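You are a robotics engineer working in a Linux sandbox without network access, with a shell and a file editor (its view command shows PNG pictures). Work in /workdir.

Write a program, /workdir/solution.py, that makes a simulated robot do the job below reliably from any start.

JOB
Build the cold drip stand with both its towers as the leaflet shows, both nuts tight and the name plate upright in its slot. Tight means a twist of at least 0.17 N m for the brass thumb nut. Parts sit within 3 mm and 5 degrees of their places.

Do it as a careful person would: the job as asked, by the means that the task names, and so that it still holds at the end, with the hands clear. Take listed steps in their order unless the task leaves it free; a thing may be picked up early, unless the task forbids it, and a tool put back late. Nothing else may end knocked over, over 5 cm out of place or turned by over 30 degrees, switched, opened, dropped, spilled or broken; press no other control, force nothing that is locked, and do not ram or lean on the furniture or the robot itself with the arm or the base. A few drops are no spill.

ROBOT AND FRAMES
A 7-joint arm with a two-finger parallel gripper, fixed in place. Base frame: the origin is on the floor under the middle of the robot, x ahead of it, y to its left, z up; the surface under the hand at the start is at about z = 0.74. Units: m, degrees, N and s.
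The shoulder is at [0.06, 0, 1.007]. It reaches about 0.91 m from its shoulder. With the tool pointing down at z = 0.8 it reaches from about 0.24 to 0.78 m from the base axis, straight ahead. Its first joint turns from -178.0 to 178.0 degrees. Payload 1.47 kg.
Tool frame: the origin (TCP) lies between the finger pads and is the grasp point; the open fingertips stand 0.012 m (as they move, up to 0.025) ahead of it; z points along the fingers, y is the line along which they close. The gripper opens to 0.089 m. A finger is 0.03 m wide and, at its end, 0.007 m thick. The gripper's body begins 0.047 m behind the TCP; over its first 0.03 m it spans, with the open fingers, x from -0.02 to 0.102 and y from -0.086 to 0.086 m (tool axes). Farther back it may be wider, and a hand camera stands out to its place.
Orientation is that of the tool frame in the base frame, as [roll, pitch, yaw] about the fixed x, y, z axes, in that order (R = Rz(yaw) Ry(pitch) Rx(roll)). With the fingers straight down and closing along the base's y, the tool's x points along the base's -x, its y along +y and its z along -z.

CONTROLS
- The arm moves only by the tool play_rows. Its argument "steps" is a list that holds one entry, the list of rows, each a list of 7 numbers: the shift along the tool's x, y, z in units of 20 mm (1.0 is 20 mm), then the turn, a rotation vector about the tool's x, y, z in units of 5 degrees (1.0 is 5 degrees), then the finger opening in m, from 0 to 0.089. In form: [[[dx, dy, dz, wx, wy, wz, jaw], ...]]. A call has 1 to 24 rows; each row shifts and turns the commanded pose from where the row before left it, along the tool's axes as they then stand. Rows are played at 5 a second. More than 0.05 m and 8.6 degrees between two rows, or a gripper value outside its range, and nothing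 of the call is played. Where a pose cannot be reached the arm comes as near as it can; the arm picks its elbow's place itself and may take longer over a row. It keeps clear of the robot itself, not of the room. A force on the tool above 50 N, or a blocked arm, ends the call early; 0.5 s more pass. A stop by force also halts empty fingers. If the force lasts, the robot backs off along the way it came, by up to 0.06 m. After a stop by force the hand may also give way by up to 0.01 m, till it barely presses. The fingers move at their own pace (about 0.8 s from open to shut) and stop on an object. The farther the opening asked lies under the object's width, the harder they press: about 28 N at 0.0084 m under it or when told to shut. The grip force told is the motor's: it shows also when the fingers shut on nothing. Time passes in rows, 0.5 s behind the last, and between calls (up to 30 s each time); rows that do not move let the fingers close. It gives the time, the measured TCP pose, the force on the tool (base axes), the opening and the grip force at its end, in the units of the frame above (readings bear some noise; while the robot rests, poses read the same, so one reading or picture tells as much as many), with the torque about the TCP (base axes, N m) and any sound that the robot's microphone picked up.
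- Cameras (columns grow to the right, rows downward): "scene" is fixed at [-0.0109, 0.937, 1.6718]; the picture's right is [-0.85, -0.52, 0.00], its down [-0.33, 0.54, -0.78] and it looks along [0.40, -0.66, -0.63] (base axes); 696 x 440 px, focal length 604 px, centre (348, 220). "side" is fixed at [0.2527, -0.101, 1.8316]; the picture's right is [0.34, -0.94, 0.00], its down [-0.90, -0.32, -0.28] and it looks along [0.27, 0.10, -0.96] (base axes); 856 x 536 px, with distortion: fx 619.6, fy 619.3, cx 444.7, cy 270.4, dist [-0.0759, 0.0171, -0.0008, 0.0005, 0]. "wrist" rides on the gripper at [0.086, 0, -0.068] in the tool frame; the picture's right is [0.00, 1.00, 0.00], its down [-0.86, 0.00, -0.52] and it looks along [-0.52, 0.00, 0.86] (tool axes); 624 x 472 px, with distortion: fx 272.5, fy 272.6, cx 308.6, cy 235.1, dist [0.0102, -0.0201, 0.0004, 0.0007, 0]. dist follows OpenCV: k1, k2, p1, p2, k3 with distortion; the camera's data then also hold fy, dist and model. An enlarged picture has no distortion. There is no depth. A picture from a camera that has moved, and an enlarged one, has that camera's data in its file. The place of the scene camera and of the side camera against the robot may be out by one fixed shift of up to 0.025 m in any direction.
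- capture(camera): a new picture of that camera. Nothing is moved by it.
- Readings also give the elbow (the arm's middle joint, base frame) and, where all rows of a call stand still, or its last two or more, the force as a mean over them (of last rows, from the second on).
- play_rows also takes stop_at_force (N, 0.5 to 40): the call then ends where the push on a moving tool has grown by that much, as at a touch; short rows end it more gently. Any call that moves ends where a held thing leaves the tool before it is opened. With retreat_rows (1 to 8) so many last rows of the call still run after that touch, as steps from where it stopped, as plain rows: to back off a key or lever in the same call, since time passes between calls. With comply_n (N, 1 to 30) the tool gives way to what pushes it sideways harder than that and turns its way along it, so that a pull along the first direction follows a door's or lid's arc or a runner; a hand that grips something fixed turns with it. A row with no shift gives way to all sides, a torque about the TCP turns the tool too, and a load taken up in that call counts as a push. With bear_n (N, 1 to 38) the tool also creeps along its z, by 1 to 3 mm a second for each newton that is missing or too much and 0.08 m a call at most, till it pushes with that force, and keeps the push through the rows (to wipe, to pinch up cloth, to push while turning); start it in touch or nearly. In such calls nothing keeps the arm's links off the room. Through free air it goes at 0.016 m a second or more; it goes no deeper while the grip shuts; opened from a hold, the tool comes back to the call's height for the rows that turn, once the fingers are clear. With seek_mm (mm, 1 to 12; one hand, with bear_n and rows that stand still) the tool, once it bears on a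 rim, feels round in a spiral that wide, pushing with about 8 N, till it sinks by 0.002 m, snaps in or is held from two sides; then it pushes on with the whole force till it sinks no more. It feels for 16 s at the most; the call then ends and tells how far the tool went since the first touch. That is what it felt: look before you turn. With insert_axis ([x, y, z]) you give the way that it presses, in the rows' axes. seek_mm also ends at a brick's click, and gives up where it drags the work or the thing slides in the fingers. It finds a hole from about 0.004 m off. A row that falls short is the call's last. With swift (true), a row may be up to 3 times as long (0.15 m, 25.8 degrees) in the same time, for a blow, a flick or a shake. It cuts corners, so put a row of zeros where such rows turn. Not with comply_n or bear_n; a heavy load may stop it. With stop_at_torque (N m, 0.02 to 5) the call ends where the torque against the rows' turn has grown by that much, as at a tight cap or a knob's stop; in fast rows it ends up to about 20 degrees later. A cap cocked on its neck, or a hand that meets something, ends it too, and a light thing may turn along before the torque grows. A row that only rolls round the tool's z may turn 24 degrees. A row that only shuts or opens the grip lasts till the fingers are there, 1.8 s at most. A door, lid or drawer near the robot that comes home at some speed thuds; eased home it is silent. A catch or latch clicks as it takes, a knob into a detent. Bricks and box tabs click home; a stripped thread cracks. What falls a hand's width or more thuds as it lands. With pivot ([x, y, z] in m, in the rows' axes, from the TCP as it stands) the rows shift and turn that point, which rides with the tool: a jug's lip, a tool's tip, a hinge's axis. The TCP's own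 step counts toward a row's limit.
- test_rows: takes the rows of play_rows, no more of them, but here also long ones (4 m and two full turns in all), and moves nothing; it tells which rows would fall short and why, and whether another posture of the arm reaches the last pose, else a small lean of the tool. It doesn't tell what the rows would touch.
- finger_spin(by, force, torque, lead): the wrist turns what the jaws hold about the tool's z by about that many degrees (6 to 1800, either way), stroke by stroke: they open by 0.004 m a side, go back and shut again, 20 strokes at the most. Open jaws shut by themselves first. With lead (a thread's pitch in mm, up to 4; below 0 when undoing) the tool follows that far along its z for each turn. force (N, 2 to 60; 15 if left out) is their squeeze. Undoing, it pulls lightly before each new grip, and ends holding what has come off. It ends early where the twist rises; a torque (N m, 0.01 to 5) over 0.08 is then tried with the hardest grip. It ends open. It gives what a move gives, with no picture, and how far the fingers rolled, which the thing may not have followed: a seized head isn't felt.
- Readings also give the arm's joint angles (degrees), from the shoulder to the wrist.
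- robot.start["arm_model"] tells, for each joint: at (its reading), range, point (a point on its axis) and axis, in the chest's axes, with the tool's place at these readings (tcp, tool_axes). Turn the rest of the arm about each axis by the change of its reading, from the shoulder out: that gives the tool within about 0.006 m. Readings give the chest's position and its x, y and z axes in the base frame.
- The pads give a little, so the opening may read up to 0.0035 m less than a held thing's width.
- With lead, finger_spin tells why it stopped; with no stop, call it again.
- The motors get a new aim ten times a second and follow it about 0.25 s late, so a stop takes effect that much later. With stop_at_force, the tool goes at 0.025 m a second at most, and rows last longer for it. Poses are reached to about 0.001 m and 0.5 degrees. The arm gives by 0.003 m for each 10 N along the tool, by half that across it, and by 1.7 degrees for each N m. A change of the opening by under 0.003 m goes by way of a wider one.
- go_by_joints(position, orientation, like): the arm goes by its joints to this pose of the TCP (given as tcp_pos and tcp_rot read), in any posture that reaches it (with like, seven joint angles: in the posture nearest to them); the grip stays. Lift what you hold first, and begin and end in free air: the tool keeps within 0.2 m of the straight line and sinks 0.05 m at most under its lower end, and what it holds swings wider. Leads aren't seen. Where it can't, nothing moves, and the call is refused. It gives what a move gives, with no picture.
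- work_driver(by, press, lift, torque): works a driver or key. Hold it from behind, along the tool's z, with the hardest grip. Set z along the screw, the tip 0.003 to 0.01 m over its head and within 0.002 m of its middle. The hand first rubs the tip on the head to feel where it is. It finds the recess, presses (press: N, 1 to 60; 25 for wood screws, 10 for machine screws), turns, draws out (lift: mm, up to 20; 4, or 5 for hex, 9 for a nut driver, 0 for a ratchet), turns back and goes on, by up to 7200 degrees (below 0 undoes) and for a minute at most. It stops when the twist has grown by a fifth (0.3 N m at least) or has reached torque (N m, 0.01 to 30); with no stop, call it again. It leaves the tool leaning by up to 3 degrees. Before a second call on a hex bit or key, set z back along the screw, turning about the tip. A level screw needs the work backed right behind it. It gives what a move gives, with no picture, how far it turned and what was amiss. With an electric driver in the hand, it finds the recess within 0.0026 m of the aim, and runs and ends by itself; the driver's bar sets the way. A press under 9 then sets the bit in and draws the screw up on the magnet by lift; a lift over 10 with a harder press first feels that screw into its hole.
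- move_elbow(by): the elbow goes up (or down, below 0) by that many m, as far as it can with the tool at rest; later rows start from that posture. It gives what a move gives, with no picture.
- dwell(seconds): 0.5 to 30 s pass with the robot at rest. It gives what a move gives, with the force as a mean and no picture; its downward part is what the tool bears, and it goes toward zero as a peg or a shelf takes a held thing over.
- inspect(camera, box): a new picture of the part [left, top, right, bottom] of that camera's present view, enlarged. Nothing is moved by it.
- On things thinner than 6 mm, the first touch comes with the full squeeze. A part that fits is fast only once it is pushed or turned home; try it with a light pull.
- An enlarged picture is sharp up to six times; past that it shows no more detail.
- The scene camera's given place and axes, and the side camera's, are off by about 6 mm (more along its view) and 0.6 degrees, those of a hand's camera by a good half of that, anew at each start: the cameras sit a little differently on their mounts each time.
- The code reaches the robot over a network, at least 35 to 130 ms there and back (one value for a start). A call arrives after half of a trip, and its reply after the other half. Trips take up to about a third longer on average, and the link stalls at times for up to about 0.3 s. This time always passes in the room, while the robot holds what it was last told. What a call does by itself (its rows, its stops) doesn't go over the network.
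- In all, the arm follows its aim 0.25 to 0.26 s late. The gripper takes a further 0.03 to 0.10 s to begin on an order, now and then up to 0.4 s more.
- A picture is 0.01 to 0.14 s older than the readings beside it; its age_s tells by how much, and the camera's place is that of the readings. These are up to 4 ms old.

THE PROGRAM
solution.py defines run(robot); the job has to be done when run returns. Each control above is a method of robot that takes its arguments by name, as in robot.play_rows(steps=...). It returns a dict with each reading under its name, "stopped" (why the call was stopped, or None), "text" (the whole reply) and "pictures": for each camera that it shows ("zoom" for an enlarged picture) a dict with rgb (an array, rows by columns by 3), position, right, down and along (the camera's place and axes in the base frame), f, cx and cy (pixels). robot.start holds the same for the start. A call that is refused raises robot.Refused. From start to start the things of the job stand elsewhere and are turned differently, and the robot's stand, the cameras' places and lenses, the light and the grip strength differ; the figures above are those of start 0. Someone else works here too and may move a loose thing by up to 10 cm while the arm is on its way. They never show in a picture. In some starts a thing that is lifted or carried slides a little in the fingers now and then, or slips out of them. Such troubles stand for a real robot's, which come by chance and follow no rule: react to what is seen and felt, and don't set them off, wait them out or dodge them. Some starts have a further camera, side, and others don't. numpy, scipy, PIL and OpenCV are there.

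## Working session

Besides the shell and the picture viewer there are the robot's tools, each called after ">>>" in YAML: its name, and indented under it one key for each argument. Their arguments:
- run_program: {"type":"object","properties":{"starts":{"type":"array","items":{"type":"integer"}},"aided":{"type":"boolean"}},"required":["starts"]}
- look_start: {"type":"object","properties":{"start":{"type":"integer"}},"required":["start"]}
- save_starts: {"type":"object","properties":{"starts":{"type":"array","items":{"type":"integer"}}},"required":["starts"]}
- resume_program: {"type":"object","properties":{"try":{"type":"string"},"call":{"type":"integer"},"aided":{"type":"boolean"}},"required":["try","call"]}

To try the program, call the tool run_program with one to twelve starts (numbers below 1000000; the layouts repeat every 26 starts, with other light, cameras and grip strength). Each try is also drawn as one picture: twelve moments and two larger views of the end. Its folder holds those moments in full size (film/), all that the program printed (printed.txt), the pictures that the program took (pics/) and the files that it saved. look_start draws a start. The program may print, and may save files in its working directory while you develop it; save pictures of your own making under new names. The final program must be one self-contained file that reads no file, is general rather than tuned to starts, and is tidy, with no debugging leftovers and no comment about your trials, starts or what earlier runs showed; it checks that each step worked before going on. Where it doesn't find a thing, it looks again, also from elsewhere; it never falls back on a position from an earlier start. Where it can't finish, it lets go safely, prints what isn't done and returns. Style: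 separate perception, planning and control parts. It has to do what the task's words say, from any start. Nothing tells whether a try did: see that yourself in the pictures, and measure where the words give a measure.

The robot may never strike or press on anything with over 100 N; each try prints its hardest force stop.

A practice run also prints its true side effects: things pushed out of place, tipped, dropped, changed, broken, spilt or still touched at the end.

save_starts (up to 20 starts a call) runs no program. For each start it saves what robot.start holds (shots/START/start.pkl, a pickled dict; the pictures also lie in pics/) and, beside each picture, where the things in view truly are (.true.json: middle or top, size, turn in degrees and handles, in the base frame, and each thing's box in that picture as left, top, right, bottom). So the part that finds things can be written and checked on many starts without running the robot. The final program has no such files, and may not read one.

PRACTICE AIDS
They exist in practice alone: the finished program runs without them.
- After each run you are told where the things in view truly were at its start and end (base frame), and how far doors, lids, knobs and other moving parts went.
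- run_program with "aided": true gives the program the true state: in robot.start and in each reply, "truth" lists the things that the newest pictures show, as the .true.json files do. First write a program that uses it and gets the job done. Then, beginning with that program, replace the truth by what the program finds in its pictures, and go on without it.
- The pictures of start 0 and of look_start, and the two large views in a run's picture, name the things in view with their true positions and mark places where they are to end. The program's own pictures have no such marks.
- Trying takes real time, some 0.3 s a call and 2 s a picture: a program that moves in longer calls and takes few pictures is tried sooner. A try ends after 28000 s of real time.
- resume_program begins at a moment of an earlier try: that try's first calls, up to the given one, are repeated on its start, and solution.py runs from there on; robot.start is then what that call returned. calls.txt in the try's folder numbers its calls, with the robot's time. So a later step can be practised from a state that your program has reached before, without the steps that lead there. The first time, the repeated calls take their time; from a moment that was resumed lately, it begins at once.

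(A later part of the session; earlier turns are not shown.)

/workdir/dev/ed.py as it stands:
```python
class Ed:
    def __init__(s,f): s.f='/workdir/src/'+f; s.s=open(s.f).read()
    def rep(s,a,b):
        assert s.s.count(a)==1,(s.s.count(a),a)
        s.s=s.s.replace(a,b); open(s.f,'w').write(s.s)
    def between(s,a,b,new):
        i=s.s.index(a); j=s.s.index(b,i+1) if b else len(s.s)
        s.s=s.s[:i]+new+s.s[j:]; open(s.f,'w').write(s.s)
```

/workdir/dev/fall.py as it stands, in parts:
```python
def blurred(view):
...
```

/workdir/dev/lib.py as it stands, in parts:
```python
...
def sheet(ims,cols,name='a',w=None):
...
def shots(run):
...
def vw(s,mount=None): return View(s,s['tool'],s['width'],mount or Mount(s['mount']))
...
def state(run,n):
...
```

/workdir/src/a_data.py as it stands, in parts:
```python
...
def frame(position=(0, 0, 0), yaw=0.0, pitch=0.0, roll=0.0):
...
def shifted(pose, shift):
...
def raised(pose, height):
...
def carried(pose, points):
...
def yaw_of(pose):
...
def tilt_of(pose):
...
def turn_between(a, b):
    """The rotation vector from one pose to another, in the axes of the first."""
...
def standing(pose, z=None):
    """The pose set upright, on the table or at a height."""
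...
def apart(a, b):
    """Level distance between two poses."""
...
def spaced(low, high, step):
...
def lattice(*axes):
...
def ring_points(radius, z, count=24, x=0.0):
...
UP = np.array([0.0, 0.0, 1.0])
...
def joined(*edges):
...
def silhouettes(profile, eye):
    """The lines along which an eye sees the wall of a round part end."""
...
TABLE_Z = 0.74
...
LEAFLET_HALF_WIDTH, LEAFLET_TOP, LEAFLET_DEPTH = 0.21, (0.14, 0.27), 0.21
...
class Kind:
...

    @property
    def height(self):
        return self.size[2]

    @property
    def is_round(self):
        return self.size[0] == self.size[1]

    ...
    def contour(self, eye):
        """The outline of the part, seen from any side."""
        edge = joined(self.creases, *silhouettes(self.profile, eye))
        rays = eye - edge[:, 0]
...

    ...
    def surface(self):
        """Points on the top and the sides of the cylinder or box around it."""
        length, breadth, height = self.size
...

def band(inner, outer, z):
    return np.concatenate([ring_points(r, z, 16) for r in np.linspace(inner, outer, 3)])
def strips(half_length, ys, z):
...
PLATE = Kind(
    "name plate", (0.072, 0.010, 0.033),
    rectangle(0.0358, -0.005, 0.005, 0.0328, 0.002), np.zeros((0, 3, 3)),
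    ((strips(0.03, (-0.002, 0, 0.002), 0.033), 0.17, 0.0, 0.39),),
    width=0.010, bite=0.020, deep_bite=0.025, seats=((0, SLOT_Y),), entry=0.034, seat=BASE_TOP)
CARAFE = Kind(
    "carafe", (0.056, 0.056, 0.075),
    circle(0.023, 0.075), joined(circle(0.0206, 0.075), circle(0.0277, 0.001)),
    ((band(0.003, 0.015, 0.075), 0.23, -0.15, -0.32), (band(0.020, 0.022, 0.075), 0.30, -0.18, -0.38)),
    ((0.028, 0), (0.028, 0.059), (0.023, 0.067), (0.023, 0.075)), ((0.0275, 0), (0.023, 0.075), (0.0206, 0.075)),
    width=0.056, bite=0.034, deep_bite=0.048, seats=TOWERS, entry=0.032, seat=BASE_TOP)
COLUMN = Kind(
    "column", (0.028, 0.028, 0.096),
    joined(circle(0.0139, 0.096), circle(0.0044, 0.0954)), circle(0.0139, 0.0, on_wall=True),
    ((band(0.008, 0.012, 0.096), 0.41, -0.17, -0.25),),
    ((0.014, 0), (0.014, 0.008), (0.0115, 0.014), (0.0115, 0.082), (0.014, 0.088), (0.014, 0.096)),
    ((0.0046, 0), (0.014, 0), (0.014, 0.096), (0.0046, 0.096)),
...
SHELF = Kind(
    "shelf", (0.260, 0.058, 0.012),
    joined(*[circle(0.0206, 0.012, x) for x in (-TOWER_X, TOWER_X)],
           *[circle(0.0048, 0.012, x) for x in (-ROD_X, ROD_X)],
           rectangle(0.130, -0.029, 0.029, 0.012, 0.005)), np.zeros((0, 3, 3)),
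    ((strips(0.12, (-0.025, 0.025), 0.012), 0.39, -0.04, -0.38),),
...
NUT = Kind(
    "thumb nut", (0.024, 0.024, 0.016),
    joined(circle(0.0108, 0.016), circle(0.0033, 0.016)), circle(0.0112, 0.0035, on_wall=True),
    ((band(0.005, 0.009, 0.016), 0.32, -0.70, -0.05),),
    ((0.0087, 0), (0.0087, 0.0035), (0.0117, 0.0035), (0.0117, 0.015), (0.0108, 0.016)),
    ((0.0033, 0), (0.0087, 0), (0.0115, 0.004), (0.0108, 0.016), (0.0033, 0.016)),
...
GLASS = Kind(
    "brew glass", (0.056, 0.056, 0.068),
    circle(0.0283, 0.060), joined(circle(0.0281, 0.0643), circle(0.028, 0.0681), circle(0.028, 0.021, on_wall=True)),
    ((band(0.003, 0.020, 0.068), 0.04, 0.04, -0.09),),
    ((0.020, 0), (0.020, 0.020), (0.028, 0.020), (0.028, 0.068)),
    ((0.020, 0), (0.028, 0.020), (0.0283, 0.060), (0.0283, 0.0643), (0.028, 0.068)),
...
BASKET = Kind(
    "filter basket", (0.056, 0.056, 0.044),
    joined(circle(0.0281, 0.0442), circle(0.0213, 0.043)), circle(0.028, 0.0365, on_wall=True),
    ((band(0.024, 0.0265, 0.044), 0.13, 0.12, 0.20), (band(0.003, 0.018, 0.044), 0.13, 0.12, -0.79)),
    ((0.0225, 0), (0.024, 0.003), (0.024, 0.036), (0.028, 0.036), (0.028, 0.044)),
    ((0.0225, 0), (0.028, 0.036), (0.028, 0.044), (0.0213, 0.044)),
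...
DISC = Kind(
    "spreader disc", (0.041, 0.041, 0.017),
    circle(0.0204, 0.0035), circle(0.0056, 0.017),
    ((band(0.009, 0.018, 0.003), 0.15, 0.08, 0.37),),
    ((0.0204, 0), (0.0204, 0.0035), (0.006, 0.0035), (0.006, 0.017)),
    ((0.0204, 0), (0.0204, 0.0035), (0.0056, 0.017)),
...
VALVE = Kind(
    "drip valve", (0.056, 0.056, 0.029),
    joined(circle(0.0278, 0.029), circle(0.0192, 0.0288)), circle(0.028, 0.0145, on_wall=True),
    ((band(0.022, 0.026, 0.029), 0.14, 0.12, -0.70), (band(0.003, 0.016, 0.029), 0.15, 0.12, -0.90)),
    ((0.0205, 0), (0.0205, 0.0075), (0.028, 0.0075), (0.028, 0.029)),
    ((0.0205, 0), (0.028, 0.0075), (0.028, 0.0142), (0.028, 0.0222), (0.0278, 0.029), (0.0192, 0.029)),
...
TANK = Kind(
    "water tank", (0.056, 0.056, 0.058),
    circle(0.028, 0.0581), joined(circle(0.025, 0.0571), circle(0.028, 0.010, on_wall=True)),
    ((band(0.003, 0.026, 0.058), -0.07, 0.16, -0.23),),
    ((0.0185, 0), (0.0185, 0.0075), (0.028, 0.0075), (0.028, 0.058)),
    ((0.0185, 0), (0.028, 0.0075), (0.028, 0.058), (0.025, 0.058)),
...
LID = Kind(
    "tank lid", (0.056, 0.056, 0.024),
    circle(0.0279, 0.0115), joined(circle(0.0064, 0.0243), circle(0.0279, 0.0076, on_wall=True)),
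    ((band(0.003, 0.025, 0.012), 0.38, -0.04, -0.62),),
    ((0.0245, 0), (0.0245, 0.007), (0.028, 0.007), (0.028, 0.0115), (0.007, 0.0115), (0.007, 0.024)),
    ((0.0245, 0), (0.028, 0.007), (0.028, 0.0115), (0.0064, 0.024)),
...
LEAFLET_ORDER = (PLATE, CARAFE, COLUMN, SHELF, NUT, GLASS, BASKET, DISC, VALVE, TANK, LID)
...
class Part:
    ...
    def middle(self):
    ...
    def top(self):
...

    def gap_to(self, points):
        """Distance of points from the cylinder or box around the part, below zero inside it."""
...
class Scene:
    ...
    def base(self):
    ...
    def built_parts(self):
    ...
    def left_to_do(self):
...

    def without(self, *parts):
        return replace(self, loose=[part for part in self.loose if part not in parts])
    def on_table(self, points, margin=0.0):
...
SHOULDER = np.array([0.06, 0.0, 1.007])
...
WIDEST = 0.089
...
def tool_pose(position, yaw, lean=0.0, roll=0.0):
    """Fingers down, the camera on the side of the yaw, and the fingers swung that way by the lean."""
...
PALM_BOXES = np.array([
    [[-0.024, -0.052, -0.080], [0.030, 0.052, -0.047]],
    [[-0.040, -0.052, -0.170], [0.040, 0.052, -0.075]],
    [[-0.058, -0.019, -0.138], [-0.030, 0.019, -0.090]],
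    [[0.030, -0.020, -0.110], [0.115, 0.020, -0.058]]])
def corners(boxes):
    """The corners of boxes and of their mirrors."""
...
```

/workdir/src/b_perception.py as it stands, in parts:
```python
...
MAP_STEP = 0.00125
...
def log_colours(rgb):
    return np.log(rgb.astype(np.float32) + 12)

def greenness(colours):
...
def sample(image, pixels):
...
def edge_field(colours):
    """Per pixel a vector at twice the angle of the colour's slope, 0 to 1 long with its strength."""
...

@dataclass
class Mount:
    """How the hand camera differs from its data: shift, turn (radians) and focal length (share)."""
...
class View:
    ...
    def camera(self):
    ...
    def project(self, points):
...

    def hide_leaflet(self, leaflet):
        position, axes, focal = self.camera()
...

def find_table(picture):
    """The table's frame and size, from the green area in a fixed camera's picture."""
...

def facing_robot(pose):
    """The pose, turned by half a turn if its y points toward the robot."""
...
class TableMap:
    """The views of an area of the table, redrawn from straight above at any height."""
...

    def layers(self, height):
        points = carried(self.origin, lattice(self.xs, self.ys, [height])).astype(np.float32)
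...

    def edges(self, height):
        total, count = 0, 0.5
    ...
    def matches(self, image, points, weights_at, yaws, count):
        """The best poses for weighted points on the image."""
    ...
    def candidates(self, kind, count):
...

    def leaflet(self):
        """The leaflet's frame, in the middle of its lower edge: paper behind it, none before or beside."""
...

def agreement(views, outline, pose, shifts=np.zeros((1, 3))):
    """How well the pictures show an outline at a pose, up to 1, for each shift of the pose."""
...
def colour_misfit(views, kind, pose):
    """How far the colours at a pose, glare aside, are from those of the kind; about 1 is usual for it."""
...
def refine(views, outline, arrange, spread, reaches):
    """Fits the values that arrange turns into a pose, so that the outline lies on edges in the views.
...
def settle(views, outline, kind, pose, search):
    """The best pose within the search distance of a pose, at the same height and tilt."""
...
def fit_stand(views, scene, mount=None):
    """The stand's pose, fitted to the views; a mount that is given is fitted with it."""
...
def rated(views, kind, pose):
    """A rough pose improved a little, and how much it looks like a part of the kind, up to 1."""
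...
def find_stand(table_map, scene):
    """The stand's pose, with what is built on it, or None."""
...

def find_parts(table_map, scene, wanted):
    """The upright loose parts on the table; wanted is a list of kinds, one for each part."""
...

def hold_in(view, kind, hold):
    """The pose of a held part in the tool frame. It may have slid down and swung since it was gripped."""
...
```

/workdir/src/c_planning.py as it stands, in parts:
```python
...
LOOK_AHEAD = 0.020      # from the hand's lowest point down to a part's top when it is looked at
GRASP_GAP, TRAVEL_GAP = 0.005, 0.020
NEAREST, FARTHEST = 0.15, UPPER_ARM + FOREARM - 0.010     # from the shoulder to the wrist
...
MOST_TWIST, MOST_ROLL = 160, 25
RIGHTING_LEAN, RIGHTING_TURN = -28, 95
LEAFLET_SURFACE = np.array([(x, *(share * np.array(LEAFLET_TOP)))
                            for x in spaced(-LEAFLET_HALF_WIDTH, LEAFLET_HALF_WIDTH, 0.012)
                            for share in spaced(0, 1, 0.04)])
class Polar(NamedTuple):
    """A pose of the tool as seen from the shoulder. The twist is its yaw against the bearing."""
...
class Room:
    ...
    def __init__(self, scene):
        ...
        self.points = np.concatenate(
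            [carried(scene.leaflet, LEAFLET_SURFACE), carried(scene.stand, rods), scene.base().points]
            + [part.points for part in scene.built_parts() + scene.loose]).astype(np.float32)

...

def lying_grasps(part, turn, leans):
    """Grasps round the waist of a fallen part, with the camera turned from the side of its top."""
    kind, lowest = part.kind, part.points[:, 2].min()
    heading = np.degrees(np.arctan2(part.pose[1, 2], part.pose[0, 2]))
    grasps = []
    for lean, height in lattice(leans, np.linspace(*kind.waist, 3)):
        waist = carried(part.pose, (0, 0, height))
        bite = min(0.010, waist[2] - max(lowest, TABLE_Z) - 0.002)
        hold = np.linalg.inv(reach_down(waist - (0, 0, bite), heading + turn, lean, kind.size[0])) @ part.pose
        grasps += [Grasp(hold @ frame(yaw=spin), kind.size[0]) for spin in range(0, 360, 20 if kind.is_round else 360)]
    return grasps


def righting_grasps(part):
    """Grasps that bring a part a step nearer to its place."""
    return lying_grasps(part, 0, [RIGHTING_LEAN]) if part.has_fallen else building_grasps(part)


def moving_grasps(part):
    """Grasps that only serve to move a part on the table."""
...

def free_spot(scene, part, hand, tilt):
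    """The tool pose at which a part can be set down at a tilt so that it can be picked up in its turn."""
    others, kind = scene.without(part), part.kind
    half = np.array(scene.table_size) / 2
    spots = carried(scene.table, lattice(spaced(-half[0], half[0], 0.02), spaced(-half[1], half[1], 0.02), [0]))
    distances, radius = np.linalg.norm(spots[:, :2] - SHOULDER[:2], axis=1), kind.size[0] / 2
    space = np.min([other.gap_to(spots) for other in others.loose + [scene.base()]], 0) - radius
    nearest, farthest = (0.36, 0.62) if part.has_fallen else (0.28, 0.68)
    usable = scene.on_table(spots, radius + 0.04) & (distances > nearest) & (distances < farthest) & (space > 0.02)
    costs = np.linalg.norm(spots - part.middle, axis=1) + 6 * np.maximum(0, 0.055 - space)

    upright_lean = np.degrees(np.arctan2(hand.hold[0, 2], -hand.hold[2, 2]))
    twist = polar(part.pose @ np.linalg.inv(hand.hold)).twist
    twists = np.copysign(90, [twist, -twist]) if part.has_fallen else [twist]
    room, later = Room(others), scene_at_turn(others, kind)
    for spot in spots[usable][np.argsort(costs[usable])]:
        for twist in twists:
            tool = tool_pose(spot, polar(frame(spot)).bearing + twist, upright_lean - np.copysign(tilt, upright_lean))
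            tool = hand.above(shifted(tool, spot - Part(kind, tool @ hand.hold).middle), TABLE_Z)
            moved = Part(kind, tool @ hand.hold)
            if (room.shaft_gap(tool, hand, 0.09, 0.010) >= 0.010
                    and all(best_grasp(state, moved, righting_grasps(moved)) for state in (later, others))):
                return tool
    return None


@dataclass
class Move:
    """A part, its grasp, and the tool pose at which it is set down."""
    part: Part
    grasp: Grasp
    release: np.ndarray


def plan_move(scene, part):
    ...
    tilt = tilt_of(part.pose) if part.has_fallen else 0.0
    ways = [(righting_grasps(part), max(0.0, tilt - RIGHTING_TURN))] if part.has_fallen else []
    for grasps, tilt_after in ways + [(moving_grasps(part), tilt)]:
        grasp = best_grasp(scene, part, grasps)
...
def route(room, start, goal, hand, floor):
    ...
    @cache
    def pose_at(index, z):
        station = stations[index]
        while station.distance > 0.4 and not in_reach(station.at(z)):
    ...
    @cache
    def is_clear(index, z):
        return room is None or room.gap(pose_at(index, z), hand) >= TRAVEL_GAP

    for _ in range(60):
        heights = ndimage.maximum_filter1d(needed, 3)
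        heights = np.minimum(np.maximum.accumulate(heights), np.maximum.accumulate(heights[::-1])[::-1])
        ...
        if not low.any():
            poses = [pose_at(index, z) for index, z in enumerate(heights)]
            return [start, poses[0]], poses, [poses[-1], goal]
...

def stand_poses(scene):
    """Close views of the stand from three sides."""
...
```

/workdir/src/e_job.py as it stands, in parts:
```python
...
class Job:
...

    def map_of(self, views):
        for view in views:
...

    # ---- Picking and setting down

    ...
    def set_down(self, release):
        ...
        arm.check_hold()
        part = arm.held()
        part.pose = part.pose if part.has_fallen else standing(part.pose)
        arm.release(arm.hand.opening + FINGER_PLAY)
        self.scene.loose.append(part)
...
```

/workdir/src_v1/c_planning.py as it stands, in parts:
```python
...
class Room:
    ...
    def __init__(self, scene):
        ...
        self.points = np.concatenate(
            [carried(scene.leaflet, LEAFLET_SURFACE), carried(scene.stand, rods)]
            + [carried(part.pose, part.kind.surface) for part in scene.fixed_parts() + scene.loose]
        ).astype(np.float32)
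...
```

```bash
cd /workdir && cat >> dev/fall.py <<'EOF'

def strangeness(table_map, scene, height):
    known = scene.loose + scene.built_parts() + [scene.base()]
    rest = TableMap([view.without(known) for view in table_map.views], scene.table, scene.table_size)
    total, count = 0, 1.0
    for view, colours, free in rest.layers(height):
        tint = colours - view.table_colour
        hue = np.linalg.norm(tint - tint.mean(2, keepdims=True), axis=2)
        strange = np.maximum(np.clip(hue / 0.06 - 0.5, 0, 1), np.linalg.norm(edge_field(colours), axis=2))
        total, count = total + strange * free, count + free
    inside = scene.on_table(carried(scene.table, lattice(rest.xs, rest.ys, [0])), 0.012).reshape(total.shape)
    return rest, total / count * inside
EOF
cat > dev/p19.py <<'EOF'
exec(open('/workdir/dev/lib.py').read()); exec(open('/workdir/dev/fall.py').read())
import re
ims=[]
for run in ['020_start9','020_start11','020_start8']:
    S=shots(run); blk=open(f'/workdir/runs/{run}/printed.txt').read().split('SURVEY')[1].split('CLOSE')[0]
    V=[vw(S[int(x)]) for x in re.findall(r'shot (\d+)',blk)]
    sc=state(run,'laid'); laid=[p for p in sc.loose if p.has_fallen]
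    for v in V: v.hide_leaflet(sc.leaflet)
    tm=TableMap(V,sc.table,sc.table_size); old=sc.loose
    sc.loose=find_parts(tm,sc,[k for k,_ in sc.left_to_do()])
    print(run,len(sc.loose),'new:',[(p.kind.name,p.pose[:2,3].round(3),round(rated(V,p.kind,p.pose)[0],2)) for p in sc.loose if not any(q.kind is p.kind and apart(p.pose,q.pose)<.004 and not q.has_fallen for q in old)])
    print('  laid',[(p.kind.name,p.middle[:2].round(3)) for p in laid])
    t0=time.time(); rest,m=strangeness(tm,sc,0.018); g=ndimage.gaussian_filter(m,0.012/MAP_STEP)
    peaks=np.argwhere(g==ndimage.maximum_filter(g,41)); peaks=peaks[np.argsort(-g[tuple(peaks.T)])[:9]]
    print('  ',time.time()-t0,[(carried(sc.table,(rest.xs[i],rest.ys[j],0))[:2].round(3),round(g[i,j],2)) for i,j in peaks])
    ims.append(np.dstack([np.uint8(m.T[::-1]*255)]*3))
sheet(ims,2,w=700)
EOF
python3 dev/p19.py | sed 's/array//g; s/np.float64//g; s/np.float32//g'
```

```text
020_start9 17 new: [('thumb nut', ([0.68, 0.  ]), (0.79))]
  laid [('carafe', ([-0.05, -0.59])), ('drip valve', ([ 0.07, -0.48])), ('name plate', ([ 0.16, -0.6 ])), ('thumb nut', ([0.68, 0.03]))]
   1.880016565322876 [(([ 0.17, -0.6 ]), (0.77)), (([-0.1 , -0.63]), (0.66)), (([-0.07, -0.67]), (0.66)), (([-0.07, -0.6 ]), (0.64)), (([ 0.06, -0.48]), (0.63)), (([ 0.38, -0.43]), (0.43)), (([ 0.49, -0.4 ]), (0.4)), (([0.65, 0.08]), (0.39)), (([ 0.64, -0.36]), (0.39))]
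020_start11 16 new: [('tank lid', ([ 0.38, -0.17]), (0.82))]
  laid [('brew glass', ([ 0.42, -0.47])), ('filter basket', ([ 0.6 , -0.23])), ('column', ([ 0.36, -0.37])), ('tank lid', ([ 0.36, -0.21])), ('water tank', ([ 0.46, -0.27]))]
   2.2227842807769775 [(([ 0.6 , -0.22]), (0.73)), (([ 0.47, -0.26]), (0.73)), (([ 0.39, -0.35]), (0.66)), (([ 0.42, -0.56]), (0.54)), (([ 0.94, -0.24]), (0.48)), (([0.94, 0.38]), (0.47)), (([ 0.53, -0.08]), (0.46)), (([ 0.41, -0.49]), (0.45)), (([ 0.42, -0.14]), (0.41))]
020_start8 18 new: [('water tank', ([0.56, 0.25]), (0.74))]
  laid [('name plate', ([ 0.65, -0.1 ])), ('brew glass', ([-0.04,  0.6 ]))]
   2.305781602859497 [(([ 0.68, -0.09]), (0.6)), (([0.46, 0.92]), (0.43)), (([-0.07,  0.6 ]), (0.4)), (([0.5 , 0.25]), (0.39)), (([0.42, 0.57]), (0.39)), (([0.49, 0.4 ]), (0.39)), (([0.93, 0.45]), (0.39)), (([0.43, 0.46]), (0.38)), (([0.16, 0.56]), (0.38))]
```

View /workdir/pics/a.png

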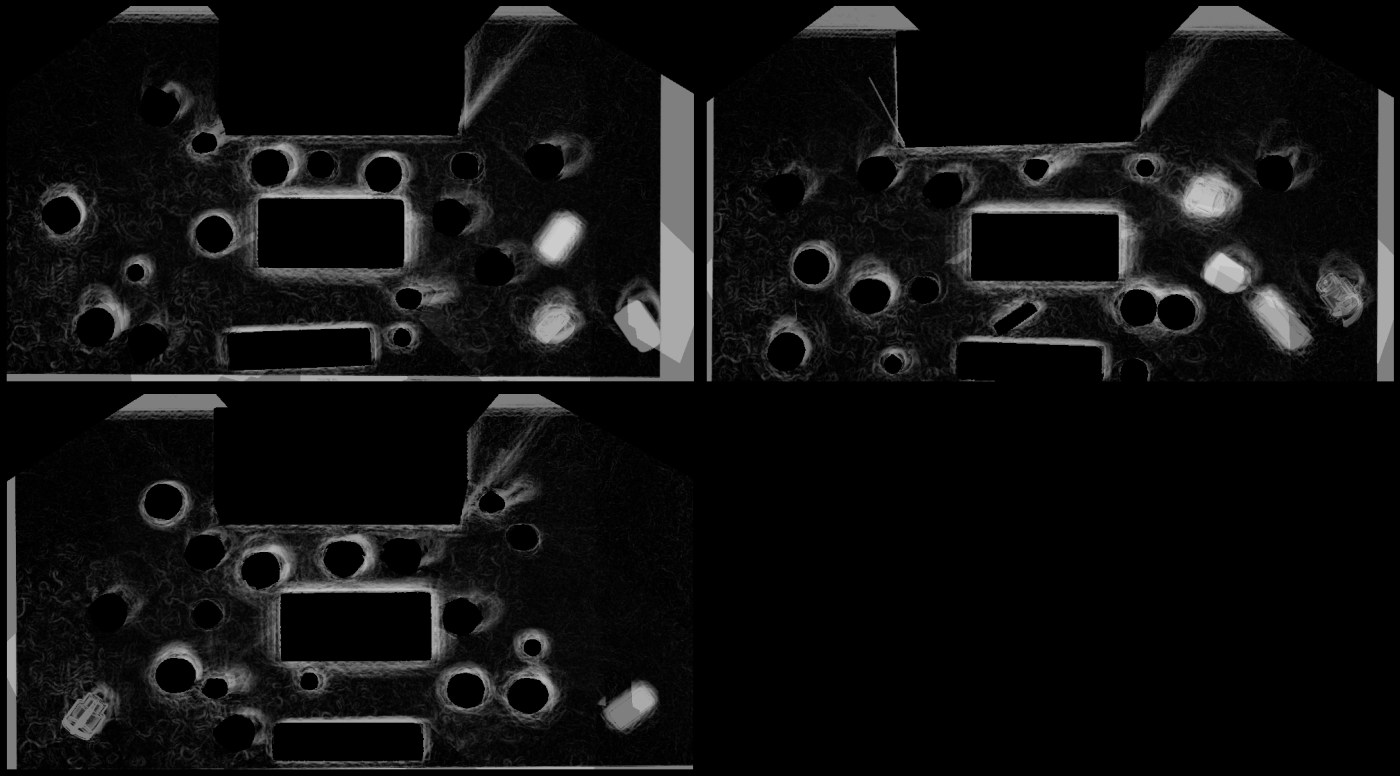

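```bash
cd /workdir && cat > /tmp/e4.py <<'EOF'
exec(open('/workdir/dev/ed.py').read())
e=Ed('a_data.py')
e.between('''        """Points on the top and the sides of the cylinder''',"def band(",'''        """Points on its top and its sides."""
        length, breadth, height = self.size
        if self.is_round:
            ends = np.array(self.profile + ((0, height),))
            rings = [start + share * (end - start) for start, end in zip(ends, ends[1:])
                     for share in spaced(0, 1, 0.008 / np.linalg.norm(end - start))[:-1]]
            return np.concatenate([ring_points(r, z, int(r * 800) + 1) for r, z in rings])
        points = lattice(*[spaced(-extent / 2, extent / 2, 0.008) for extent in (length, breadth)], spaced(0, height, 0.008))
        return points[(np.abs(points) > np.array([length / 2, breadth / 2, height]) - 1e-6).any(1)]

    def width_at(self, height):
        """Its width between pads that grip it at a height, from the side or by its ends."""
        x, _, z = self.surface.T
        return 2 * x[np.abs(z - height) < 0.012].max()

    def rest_tilt(self, tilt):
        """The tilt to which it falls when it is let go at a tilt."""
        _, y, z = self.surface.T
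        angles = np.radians(np.arange(-1, 182))
        heights = (np.outer(np.abs(np.sin(angles)), y) + np.outer(np.cos(angles), z.mean() - z)).max(1)
        tilt = round(tilt)
        while step := heights[tilt:tilt + 3].argmin() - 1:
            tilt += step
        return tilt


''')
e.rep('''    @property
    def has_fallen(self):''','''    @property
    def bottom(self):
        return self.points[:, 2].min()

    @property
    def has_fallen(self):''')
e.rep('''    def gap_to(self, points):''','''    def settled(self):
        """The part as it comes to rest when it is let go on the table."""
        tilt, points = tilt_of(self.pose), self.points
        rest, axis = self.kind.rest_tilt(tilt), np.cross(UP, self.pose[:3, 2])
        turn = frame(points[points[:, 2].argmin()])
        turn[:3, :3] = Rotation.from_rotvec(axis / (np.linalg.norm(axis) + 1e-9) * (rest - tilt), True).as_matrix()
        pose = turn @ shifted(self.pose, -turn[:3, 3])
        return Part(self.kind, raised(pose, TABLE_Z - Part(self.kind, pose).bottom) if rest else standing(pose))

    def gap_to(self, points):''')
e.rep('''    def without(self, *parts):''','''    def missing(self):
        """The kinds, one for each part, that are neither built in nor known to lie about."""
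        return list((Counter(kind for kind, _ in self.left_to_do()) - Counter(part.kind for part in self.loose)).elements())

    def known(self):
        return [self.base()] + self.built_parts() + self.loose

    def without(self, *parts):''')

e=Ed('b_perception.py')
e.between("def find_table(picture):","def facing_robot(",'''def table_round(points, green):
    """The frame and the size of the rectangle round the largest green area in a lattice of points."""
    labels, _ = ndimage.label(ndimage.binary_opening(green, np.ones((3, 3))))
    largest = labels.ravel() == 1 + np.bincount(labels.ravel(), minlength=2)[1:].argmax()
    centre, size, yaw = cv2.minAreaRect(points[largest, :2].astype(np.float32))
    yaw += 90 * (size[0] < size[1])
    return facing_robot(frame((*centre, TABLE_Z), yaw)), (max(size), min(size))


def find_table(picture):
    """The table's rough frame and size, from a fixed camera's picture."""
    xs, ys = spaced(-0.5, 1.4, 0.005), spaced(-1.25, 1.25, 0.005)
    points = lattice(xs, ys, [TABLE_Z])
    local = (points - picture["position"]) @ np.stack([picture["right"], picture["down"], picture["along"]], 1)
    pixels = local[:, :2] / np.maximum(local[:, 2:], 1e-3) * picture["f"] + (picture["cx"], picture["cy"])
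    return table_round(points, greenness(sample(log_colours(picture["rgb"]), pixels)).reshape(len(xs), -1) > 0.075)


''')
e.between("    def layers(self, height):","    def edges(self",'''    def points(self, height):
        return carried(self.origin, lattice(self.xs, self.ys, [height])).astype(np.float32)

    def layers(self, height):
        points = self.points(height)
        for view in self.views:
            pixels = view.project(points).astype(np.float32).reshape(len(self.xs), -1, 2)
            colours, free = (cv2.remap(image, pixels, None, cv2.INTER_LINEAR) for image in (view.colours, view.free))
            yield view, colours, cv2.erode(free, np.ones((3, 3))) > 0.99

''')
e.between("    def leaflet(self):","def agreement(",'''    def ground(self):
        """Where the views show the table's green, and where they show anything."""
        green = seen = False
        for view, colours, free in self.layers(0.0):
            green = green | (free & (greenness(colours) > 0.6 * greenness(view.table_colour)))
            seen = seen | free
        return green, seen

    def table(self):
        return table_round(self.points(0.0), self.ground()[0])

    def leaflet(self):
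        """The leaflet's frame, in the middle of its lower edge: paper behind it, none before or beside."""
        green, seen = self.ground()
        points = lattice(spaced(-0.24, 0.24, 0.004) + 0.002, spaced(-0.03, 0.03, 0.004), [0])
        inside = (np.abs(points[:, 0]) < LEAFLET_HALF_WIDTH) & (points[:, 1] > 0)
        found = self.matches(seen & ~green, points, lambda _: 2.0 * inside - 1, spaced(-30, 30, 1.5), 1)
        return found[0] if found else None

    def patches(self, scene, kind, count):
        """The middles of the areas that differ most from the table in hue, at the size of a kind."""
        height = min(kind.size[1:]) / 2
        total, weight = 0, 0.3
        for view, colours, free in self.layers(height):
            hue = np.std(colours - view.table_colour, axis=2)
            total, weight = total + np.clip(hue / 0.025 - 0.5, 0, 1) * free, weight + free
        points = self.points(height)
        odd = total / weight * scene.on_table(points, 0.01).reshape(total.shape)
        odd = ndimage.gaussian_filter(odd, max(kind.size) / 3 / MAP_STEP, mode="constant")
        peaks = np.flatnonzero((odd == ndimage.maximum_filter(odd, 31)) & (odd > 0.08))
        print('    patches', kind.name, [(points[i, :2].round(3).tolist(), round(float(odd.ravel()[i]), 2)) for i in peaks[np.argsort(-odd.ravel()[peaks])[:count + 2]]])  # DEV
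        return points[peaks[np.argsort(-odd.ravel()[peaks])[:count]]]


''')
e.between("def find_parts(table_map","def hold_in(",'''def find_parts(table_map, scene):
    """The missing parts that stand upright on the table, each with its score."""
    wanted, found, parts = scene.missing(), [], {}
    for kind in set(wanted):
        for pose in table_map.candidates(kind, 24):
            if scene.base().gap_to(pose[:3, 3]) > 0.001:
                score, pose = rated(table_map.views, kind, pose)
                found.append((score, Part(kind, pose)))
    for score, part in sorted(found, key=lambda item: -item[0]):
        if (score > 0.4 and part.kind in wanted
                and all(other.gap_to(part.points).min() > -0.004 for other in scene.loose + list(parts))):
            wanted.remove(part.kind)
            parts[part] = score
    return parts


def attitudes(kind):
    """The ways in which a part may lie."""
    if kind.is_round:
        return [frame(yaw=yaw, pitch=tilt) for tilt in spaced(0, 180, 7.5)
                for yaw in np.linspace(0, 360, int(47 * np.sin(np.radians(tilt))) + 1, endpoint=False)]
    if kind is SHELF:
        return [frame((0, 0, 0), *angles) for angles in lattice(range(0, 180, 3), spaced(-18, 18, 6), (-15, 0, 15))]
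    return [frame(yaw=yaw, roll=roll) for yaw, roll in lattice(range(0, 360, 6), spaced(0, 90, 15))]


def fit_freely(views, kind, pose):
    """The score and the part for a rough pose that is fitted with no tilt or height held."""
    middle = frame((0, 0, kind.height / 2))

    def arrange(values):
        turn = frame((0, 0, 0), 0 if kind.is_round else values[5], *values[3:5])
        return shifted(pose @ middle @ turn @ np.linalg.inv(middle), values[:3])

    part = Part(kind, refine(views, kind.contour, arrange, (0.003, 0.003, 0.001, 5, 5, 5), (0.003, 0.002, 0.0015, 0.001)))
    sunk = max(0.0, TABLE_Z - 0.0015 - part.bottom)
    return agreement(views, kind.contour, part.pose)[0] - 40 * sunk, part


def text_up(views, part):
    """The name plate with its frame turned so that the bold line of its text is in its upper half."""
    light = np.zeros(2)
    for view in views:
        eye = carried(np.linalg.inv(part.pose), view.camera()[0])
        for index, z in enumerate((0.008, 0.025)):
            points = strips(0.03, [np.copysign(0.005, eye[1])], z)
            light[index] += abs(eye[1]) * sample(view.colours, view.project(carried(part.pose, points))).mean()
    return part if light[0] > light[1] else Part(PLATE, part.pose @ frame((0, 0, PLATE.height), roll=180))


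def find_lying(views, kind, site, floors=(TABLE_Z,)):
    """The score and the part that fit best near a site, in any attitude and with its lowest point on a floor."""
    soft = [view.blurred() for view in views]
    steps = spaced(-0.02, 0.02, 0.0025)
    shifts, rough = lattice(steps, steps, floors), []
    for attitude in attitudes(kind):
        part = Part(kind, attitude)
        pose = shifted(attitude, (*(site - part.middle)[:2], -part.bottom))
        scores = agreement(soft, lambda eye: kind.contour(eye)[::2], pose, shifts)
        rough.append((scores.max(), shifted(pose, shifts[scores.argmax()])))
    fits = [fit_freely(views, kind, pose) for _, pose in sorted(rough, key=lambda item: -item[0])[:16]]
    score, part = max(fits, key=lambda item: item[0])
    print('    lying', kind.name, (part.middle * 1000).round(1), 'bottom %.1f' % ((part.bottom - TABLE_Z) * 1000), ' '.join('%.2f/%.0f' % (a, tilt_of(b.pose)) for a, b in sorted(fits, key=lambda item: -item[0])[::2]))  # DEV
    part = text_up(views, part) if kind is PLATE else part
    stands = tilt_of(part.pose) < 4 and part.bottom < TABLE_Z + 0.003
    return score, Part(kind, standing(part.pose)) if stands else part


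def locate(view, part):
    """The exact pose of a part in a close view, or None if it isn't about where it was."""
    kind = part.kind
    outline = kind.contour if part.has_fallen else kind.outline
    pose = settle([view], outline, kind, part.pose, 0.008)
    score = agreement([view], outline, pose)[0]
    misfit = 0.0 if part.has_fallen else colour_misfit([view], kind, pose)
    print('    locate', kind.name, (pose[:2, 3] * 1000).round(1), 'shift %.1f score %.2f colour %.1f' % (apart(pose, part.pose) * 1000, score, misfit))  # DEV
    return pose if score > 0.35 and misfit < 4 else None


''')
e.rep('''    def hide_leaflet(self''','''    def blurred(self):
        view = copy(self)
        view.edges = cv2.GaussianBlur(self.edges, (0, 0), 2.0)
        return view

    def hide_leaflet(self''')
e=Ed('a_data.py')
e.rep("edge = joined(self.creases, *silhouettes(self.profile, eye))","edge = joined(self.creases, *silhouettes(self.profile, eye))")
EOF
python3 /tmp/e4.py && cat > dev/p19.py <<'EOF'
exec(open('/workdir/dev/lib.py').read())
import re
for k in LEAFLET_ORDER: print(k.name,len(k.surface),[k.rest_tilt(t) for t in range(0,181,15)],[round(k.width_at(h),4) for h in np.linspace(*k.waist,3)])
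for run in ['020_start9','020_start11','020_start8']+['017_start%d'%i for i in (5,10,12,14,15)]+['015_start%d'%i for i in (1,3,4,5,6,7)]:
    S=shots(run); sc=state(run,'up' if run[:3]=='020' else 0); V=[vw(s,Mount()) for s in S[:8]]
    T,size=TableMap(V,sc.table,np.add(sc.table_size,.1)).table()
    print(run,np.array(sc.table_size).round(3).tolist(),'->',np.array(size).round(3).tolist(),((np.linalg.inv(sc.table)@T)[:2,3]*1000).round(),'yaw %.1f'%turn_between(sc.table,T)[2])
EOF
python3 dev/p19.py | sed 's/np.float64//g; s/np.int64//g; s/[()]//g'
```

```text
name plate 140 [0, 0, 90, 90, 90, 90, 90, 90, 90, 90, 90, 180, 180] [0.072, 0.072, 0.072]
carafe 286 [0, 0, 0, 90, 90, 90, 90, 90, 90, 90, 180, 180, 180] [0.056, 0.056, 0.056]
column 154 [0, 0, 90, 90, 90, 90, 90, 90, 90, 90, 90, 180, 180] [0.028, 0.023, 0.028]
shelf 470 [0, 0, 0, 0, 0, 90, 90, 180, 180, 180, 180, 180, 180] [0.26, 0.26, 0.26]
thumb nut 58 [0, 0, 0, 53, 53, 90, 90, 90, 90, 180, 180, 180, 180] [0.0234, 0.0234, 0.0234]
brew glass 264 [0, 0, 90, 90, 90, 90, 90, 90, 90, 90, 180, 180, 180] [0.056, 0.056, 0.056]
filter basket 220 [0, 0, 0, 83, 83, 83, 83, 83, 83, 180, 180, 180, 180] [0.056, 0.056, 0.056]
spreader disc 60 [0, 0, 0, 0, 0, 0, 138, 138, 138, 138, 138, 180, 180] [0.0408, 0.0408, 0.0408]
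drip valve 161 [0, 0, 0, 0, 0, 90, 90, 90, 180, 180, 180, 180, 180] [0.056, 0.056, 0.056]
water tank 268 [0, 0, 0, 38, 90, 90, 90, 90, 90, 180, 180, 180, 180] [0.056, 0.056, 0.056]
tank lid 133 [0, 0, 0, 0, 0, 0, 90, 151, 151, 151, 151, 180, 180] [0.056, 0.056, 0.056]
020_start9 [1.305, 0.723] -> [1.248, 0.705] [-37.  -4.] yaw -0.2
020_start11 [1.291, 0.732] -> [1.254, 0.704] [ -3. -28.] yaw -0.8
020_start8 [1.261, 0.727] -> [1.251, 0.702] [  7. -12.] yaw 0.9
017_start5 [1.257, 0.707] -> [1.258, 0.705] [-13.   8.] yaw -0.7
017_start10 [1.27, 0.71] -> [1.252, 0.704] [21. 13.] yaw -0.2
017_start12 [1.279, 0.725] -> [1.239, 0.694] [16. -9.] yaw 0.5
017_start14 [1.29, 0.725] -> [1.246, 0.718] [-37. -30.] yaw 0.0
017_start15 [1.322, 0.728] -> [1.254, 0.707] [-51.   1.] yaw -0.0
015_start1 [1.235, 0.7] -> [1.255, 0.704] [-10. -14.] yaw 0.1
015_start3 [1.276, 0.721] -> [1.251, 0.703] [-21.   7.] yaw 0.0
015_start4 [1.27, 0.708] -> [1.247, 0.699] [ 6. -0.] yaw -0.1
015_start5 [1.257, 0.707] -> [1.258, 0.705] [-13.   8.] yaw -0.8
015_start6 [1.241, 0.707] -> [1.253, 0.707] [ -1. -13.] yaw -0.4
015_start7 [1.257, 0.703] -> [1.244, 0.701] [8. 9.] yaw -0.3
```

```bash
cd /workdir && cat > /tmp/e5.py <<'EOF'
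exec(open('/workdir/dev/ed.py').read())
e=Ed('c_planning.py')
e.rep("RIGHTING_LEAN, RIGHTING_TURN = -28, 95\n","RIGHTINGS = ((-28, 95), (-28, 80), (-15, 80), (-28, 65), (-15, 65))     # lean at the pick, and turn after it\n")
e.between("def lying_grasps(part","def moving_grasps(",'''def lying_grasps(part, turn, leans):
    """Grasps round the waist of a fallen part, with the camera turned from the side of its top."""
    kind, (low, high) = part.kind, part.kind.waist
    heading = np.degrees(np.arctan2(part.pose[1, 2], part.pose[0, 2]))
    grasps = []
    for lean, height in lattice(leans, [(low + high) / 2, high, low]):
        waist, width = carried(part.pose, (0, 0, height)), kind.width_at(height)
        bite = min(0.010, waist[2] - max(part.bottom, TABLE_Z) - 0.002)
        hold = np.linalg.inv(reach_down(waist - (0, 0, bite), heading + turn, lean, width)) @ part.pose
        grasps += [Grasp(hold @ frame(yaw=spin), width) for spin in range(0, 360, 20 if kind.is_round else 360)]
    return grasps


def righting_grasps(part):
    """Grasps that bring a part a step nearer to its place."""
    return lying_grasps(part, 0, [RIGHTINGS[0][0]]) if part.has_fallen else building_grasps(part)


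''')
e.between("def free_spot(scene","@dataclass\nclass Move",'''def free_spot(scene, part, hand, tilt):
    """The tool pose at which a part can be let go at a tilt so that it can be picked up in its turn."""
    others, kind = scene.without(part), part.kind
    upright_lean = np.degrees(np.arctan2(hand.hold[0, 2], -hand.hold[2, 2]))
    lean = upright_lean - np.copysign(tilt, upright_lean)
    lowered = hand.above(tool_pose((0, 0, 0), 0, lean), TABLE_Z)
    if (carried(lowered, corners(PALM_BOXES))[:, 2].min() < TABLE_Z + SET_DOWN_GAP
            or Part(kind, lowered @ hand.hold).bottom > TABLE_Z + 0.008):
        return None

    half = np.array(scene.table_size) / 2
    spots = carried(scene.table, lattice(spaced(-half[0], half[0], 0.02), spaced(-half[1], half[1], 0.02), [0]))
    distances, radius = np.linalg.norm(spots[:, :2] - SHOULDER[:2], axis=1), kind.size[0] / 2
    space = np.min([other.gap_to(spots) for other in others.known()], 0) - radius
    nearest, farthest, margin = (0.36, 0.62, 0.07) if part.has_fallen else (0.28, 0.68, 0.03)
    usable = scene.on_table(spots, radius + margin) & (distances > nearest) & (distances < farthest) & (space > 0.02)
    costs = np.linalg.norm(spots - part.middle, axis=1) + 6 * np.maximum(0, 0.055 - space)

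    twist = polar(part.pose @ np.linalg.inv(hand.hold)).twist
    twists = np.copysign(90, [twist, -twist]) if part.has_fallen else [twist]
    room, later = Room(others), scene_at_turn(others, kind)
    for spot in spots[usable][np.argsort(costs[usable])]:
        for twist in twists:
            tool = frame(yaw=polar(frame(spot)).bearing + twist) @ lowered
            tool = shifted(tool, (spot - Part(kind, tool @ hand.hold).middle) * (1, 1, 0))
            moved = Part(kind, tool @ hand.hold).settled()
            if (room.shaft_gap(tool, hand, 0.09, SET_DOWN_GAP) >= SET_DOWN_GAP
                    and all(best_grasp(state, moved, righting_grasps(moved)) for state in (later, others))):
                return tool
    return None


''')
e.rep("GRASP_GAP, TRAVEL_GAP = 0.005, 0.020","GRASP_GAP, SET_DOWN_GAP, TRAVEL_GAP = 0.005, 0.008, 0.020")
e.rep('''    ways = [(righting_grasps(part), max(0.0, tilt - RIGHTING_TURN))] if part.has_fallen else []
''','''    ways = [(lying_grasps(part, 0, [lean]), max(0.0, tilt - turn)) for lean, turn in RIGHTINGS
            if part.has_fallen and part.kind.rest_tilt(max(0.0, tilt - turn)) < max(1, tilt - 60)]
''')
e.between('''    @cache
    def pose_at(index, z):''','''    for _ in range(60):''','''    @cache
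    def is_clear(index, z):
        return room is None or room.gap(drawn_in(stations[index], z), hand) >= TRAVEL_GAP

''')
e.rep("poses = [pose_at(index, z) for index, z in enumerate(heights)]","poses = [drawn_in(station, z) for station, z in zip(stations, heights)]")
e.rep('''@dataclass
class Hand:''','''def drawn_in(way, z):
    """A polar pose at a height, drawn toward the shoulder as far as is needed to reach it."""
    while way.distance > 0.4 and not in_reach(way.at(z)):
        way = way._replace(distance=way.distance - 0.004)
    return way.at(z)


@dataclass
class Hand:''')
e.between("def stand_poses(scene):",None,'''def close_poses(scene, site):
    """Views of a site from three sides, from as low as the room allows."""
    room, (distance, bearing) = Room(scene), polar(frame(site))[:2]
    poses = []
    for twist in (-90, 0, 90):
        choices = [drawn_in(Polar(max(distance, 0.27), bearing, twist), z) for z in TABLE_Z + spaced(0.20, 0.36, 0.02)]
        poses.append(next((pose for pose in choices if room.gap(pose, Hand(WIDEST)) > 0.03), choices[-1]))
    return poses
''')
e.rep('''[carried(scene.leaflet, LEAFLET_SURFACE), carried(scene.stand, rods), scene.base().points]
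            + [part.points for part in scene.built_parts() + scene.loose]).astype''','''[carried(scene.leaflet, LEAFLET_SURFACE), carried(scene.stand, rods)]
            + [part.points for part in scene.known()]).astype''')

e=Ed('e_job.py')
e.between("    def map_of(self, views):","    # ---- Picking and",'''    def close_views(self, site):
        views = self.views_from(close_poses(self.scene, site), SURVEY_BOX)
        for view in views:
            view.hide_leaflet(self.scene.leaflet)
        return views

    def place_stand(self, survey):
        """Finds table, leaflet and stand in the survey, and tells whether that worked.

        The stand is then measured from close by, and while it is bare the camera is calibrated on it.
        """
        scene, mount = self.scene, None if self.scene.built else self.arm.mount
        if scene.leaflet is None:
            scene.table, scene.table_size = TableMap(survey, scene.table, np.add(scene.table_size, 0.1)).table()
            scene.leaflet = TableMap(survey, scene.table, scene.table_size).leaflet()
        stand = None if scene.leaflet is None else find_stand(map_of(survey, scene), scene)
        if stand is not None:
            scene.stand = fit_stand(survey, replace(scene, stand=stand), mount)
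            scene.stand = fit_stand(survey + self.close_views(scene.stand[:3, 3]), scene, mount)
            print('stand', scene.stand[:2, 3] * 1000, yaw_of(scene.stand), 'mount', self.arm.mount.error * 1000)  # DEV
        return stand is not None

    def examine(self, site):
        """Looks at a site from three sides, and notes a missing part that is there in any attitude."""
        scene = self.scene
        views = [view.without(scene.known()) for view in self.close_views(site)]
        area, found = TableMap(views, frame((*site[:2], TABLE_Z)), (0.16, 0.16)), []
        for kind in set(scene.missing()):
            found += [find_lying(views, kind, middle) for middle in area.patches(scene, kind, 1)]
        score, part = max(found, key=lambda item: item[0], default=(0, None))
        if score > 0.45:
            scene.loose.append(part)

    def find_missing(self, survey, earlier):
        """Adds the upright parts in the survey, and examines newcomers, poor matches and odd patches."""
        scene = self.scene
        found = find_parts(map_of(survey, scene), scene)
        scene.loose += found
        for part, score in found.items():
            stayed = any(other.kind is part.kind and apart(other.pose, part.pose) < 0.004 for other in earlier)
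            print('    found', part.kind.name, (part.pose[:2, 3] * 1000).round(), '%.2f' % score, stayed)  # DEV
            if score < 0.5 or (earlier and not stayed):
                scene.loose.remove(part)
                self.examine(part.middle)
        for kind in set(scene.missing()):
            views = [view.without(scene.known()) for view in survey]
            for site in map_of(views, scene).patches(scene, kind, scene.missing().count(kind) + 1):
                if kind in scene.missing() and all(part.gap_to(site) > 0 for part in scene.loose):
                    self.examine(site)

    def take_stock(self):
        """Finds leaflet, stand and loose parts, with further rounds of views while anything is missing."""
        scene, survey, placed = self.scene, [], False
        earlier = list(scene.loose)
        for offset in SURVEY_OFFSETS:
            survey += self.views_from(survey_poses(scene, offset), SURVEY_BOX)
            if not placed:
                placed = self.place_stand(survey)
                scene.loose = [] if placed else scene.loose
            if placed:
                self.find_missing(survey, earlier)
                print('stock', len(scene.loose), 'missing', [kind.name for kind in scene.missing()])  # DEV
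                if not scene.missing():
                    return
        if not placed:
            raise Mishap("the stand's base wasn't found")

''')
e.rep('''        part = arm.held()
        part.pose = part.pose if part.has_fallen else standing(part.pose)
''','''        part = arm.held().settled()
''')
e=Ed('b_perception.py')
e.rep('''def agreement(views''','''def map_of(views, scene):
    for view in views:
        view.hide_leaflet(scene.leaflet)
    return TableMap(views, scene.table, scene.table_size)


def agreement(views''')
EOF
python3 /tmp/e5.py && cat > dev/p20.py <<'EOF'
exec(open('/workdir/dev/lib.py').read())
rng=np.random.default_rng(int(sys.argv[1]))
for k,tilt in [(CARAFE,90),(CARAFE,180),(COLUMN,90),(PLATE,90),(NUT,90),(NUT,180),(GLASS,90),(GLASS,180),(BASKET,83),(BASKET,180),(DISC,138),(DISC,180),(VALVE,90),(VALVE,180),(TANK,90),(TANK,180),(LID,151),(LID,180)]:
  line='%-14s %3d'%(k.name,tilt)
  for run in ['017_start14','017_start5','017_start8']:
    full=state(run,0); n=[q for q,_ in full.left_to_do()].index(k); sc=state(run,n); t0=time.time()
    p=[p for p in sc.loose if p.kind is k][rng.integers(2) if len(k.seats)>1 else 0]; sc.loose.remove(p)
    while True:
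        q=Part(k,frame(p.pose[:3,3]+(*rng.normal(0,.04,2),0),rng.uniform(0,360),roll=tilt)); q.pose=raised(q.pose,.74-q.bottom)
        if min(o.gap_to(q.points).min() for o in sc.known())>.002 and sc.on_table(q.middle,.02) and carried(np.linalg.inv(sc.leaflet),q.points)[:,1].max()<0: break
    sc.loose.append(q); line+=' | r%.2f'%polar(q.pose).distance
    for i in range(6):
        if not q.has_fallen and best_grasp(sc,q,building_grasps(q)): line+=' ok'; break
        m=plan_access(sc,q)
        if m is None: line+=' FAIL'; break
        r=Part(m.part.kind,m.release@m.grasp.hold)
        line+=' (%s%.0f>%.0f t%.0f d%.0f)'%('' if m.part is q else 'other ',polar(m.grasp.tool(m.part)).lean,polar(m.release).lean,tilt_of(r.pose),(r.bottom-.74)*1000)
        m.part.pose=r.settled().pose
    line+=' %.0fs'%(time.time()-t0)
  print(line,flush=True)
EOF
timeout 570 python3 dev/p20.py 0
```

```text
carafe          90 | r0.42 (-28>62 t0 d0) ok 0s | r0.51 (-28>52 t10 d7) ok 0s | r0.44 (-28>62 t0 d0) ok 0s
carafe         180 | r0.44 (-28>67 t85 d0) (-28>52 t10 d7) ok 2s | r0.73 (-28>67 t85 d0) (-28>52 t10 d7) ok 1s | r0.38 (-28>67 t85 d0) (-28>62 t0 d0) ok 1s
column          90 | r0.48 (15>15 t90 d0) (-28>62 t0 d0) ok 1s | r0.64 (0>0 t90 d-0) (0>0 t90 d-0) (0>0 t90 d-0) (0>0 t90 d-0) (0>0 t90 d-0) (0>0 t90 d-0) 1s | r0.66 (15>15 t90 d0) (-28>62 t0 d0) ok 1s
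name plate      90 | r0.56 (0>0 t90 d0) (-28>62 t0 d0) ok 1s | r0.69 (0>0 t90 d0) (-28>62 t0 d0) ok 0s | r0.37 (-15>65 t10 d0) ok 0s
thumb nut       90 | r0.51 (-28>37 t25 d4) ok 1s | r0.49 (-15>65 t10 d8) ok 1s | r0.61 (0>0 t90 d0) (-15>65 t10 d8) ok 1s
thumb nut      180 | r0.53 (-28>52 t100 d6) (-15>65 t10 d8) ok 5s | r0.74 (-28>52 t100 d6) (-15>65 t10 d8) ok 2s | r0.45 (-28>52 t100 d6) (-15>65 t10 d8) ok 1s
brew glass      90 | r0.56 (-28>62 t0 d0) ok 0s | r0.57 (-28>62 t0 d0) ok 0s | r0.62 (0>0 t90 d0) (-28>62 t0 d0) ok 1s
brew glass     180 | r0.56 (-28>67 t85 d0) (-28>62 t0 d0) ok 0s | r0.80 (-28>67 t85 d0) (-28>62 t0 d0) ok 1s | r0.61 (-28>67 t85 d0) (-28>62 t0 d0) ok 1s
filter basket   83 | r0.28 (-28>55 t0 d0) ok 0s | r0.38 (15>15 t83 d0) (-28>55 t0 d0) ok 2s | r0.68 (0>0 t83 d0) (-28>55 t0 d0) ok 1s
filter basket  180 | r0.77 (-28>67 t85 d0) (-28>55 t0 d0) ok 2s | r0.42 (-28>67 t85 d-0) (-28>55 t0 d0) ok 1s | r0.62 (-15>65 t100 d0) (-28>55 t0 d0) ok 2s
spreader disc  138 | r0.53 (-28>52 t58 d0) ok 1s | r0.54 (-28>52 t58 d0) ok 1s | r0.59 (0>0 t138 d0) (-28>52 t58 d0) ok 1s
spreader disc  180 | r0.67 (-0>0 t180 d0) (0>-0 t180 d0) (0>-0 t180 d0) (-0>-0 t180 d0) (0>-0 t180 d0) (-0>-0 t180 d0) 6s | r0.50 (-0>0 t180 d-0) (0>-0 t180 d-0) (0>-0 t180 d0) (0>-0 t180 d-0) (0>-0 t180 d0) (0>-0 t180 d-0) 2s | r0.55 (-15>-15 t180 d0) (-15>-15 t180 d0) (-15>-15 t180 d0) (-15>-15 t180 d0) (-15>-15 t180 d0) (-15>-15 t180 d0) 10s
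drip valve      90 | r0.48 (-28>62 t0 d0) ok 0s | r0.72 (-28>62 t0 d0) ok 0s | r0.49 (-28>62 t0 d0) ok 1s
drip valve     180 | r0.28 (-28>67 t85 d0) (-28>62 t0 d0) ok 1s | r0.45 (-28>67 t85 d0) (-28>62 t0 d0) ok 1s | r0.43 (-28>67 t85 d0) (-28>62 t0 d0) ok 1s
water tank      90 | r0.67 (-14>65 t10 d0) ok 0s | r0.70 (-15>50 t25 d0) ok 0s | r0.61 (-28>62 t0 d0) ok 1s
water tank     180 | r0.62 (-28>67 t85 d0) (-28>62 t0 d0) ok 1s | r0.69 (-15>65 t100 d0) (-26>62 t0 d5) ok 2s | r0.66 (-28>67 t85 d0) (-28>62 t0 d5) ok 1s
tank lid       151 | r0.49 (-13>-13 t151 d0) (-29>67 t56 d-0) ok 2s | r0.70 (-16>65 t71 d-0) ok 1s | r0.46 (-28>67 t56 d0) ok 1s
tank lid       180 | r0.59 (-28>67 t85 d0) ok 1s | r0.65 (-28>67 t85 d-0) ok 0s | r0.76 (-28>67 t85 d-0) ok 1s
```

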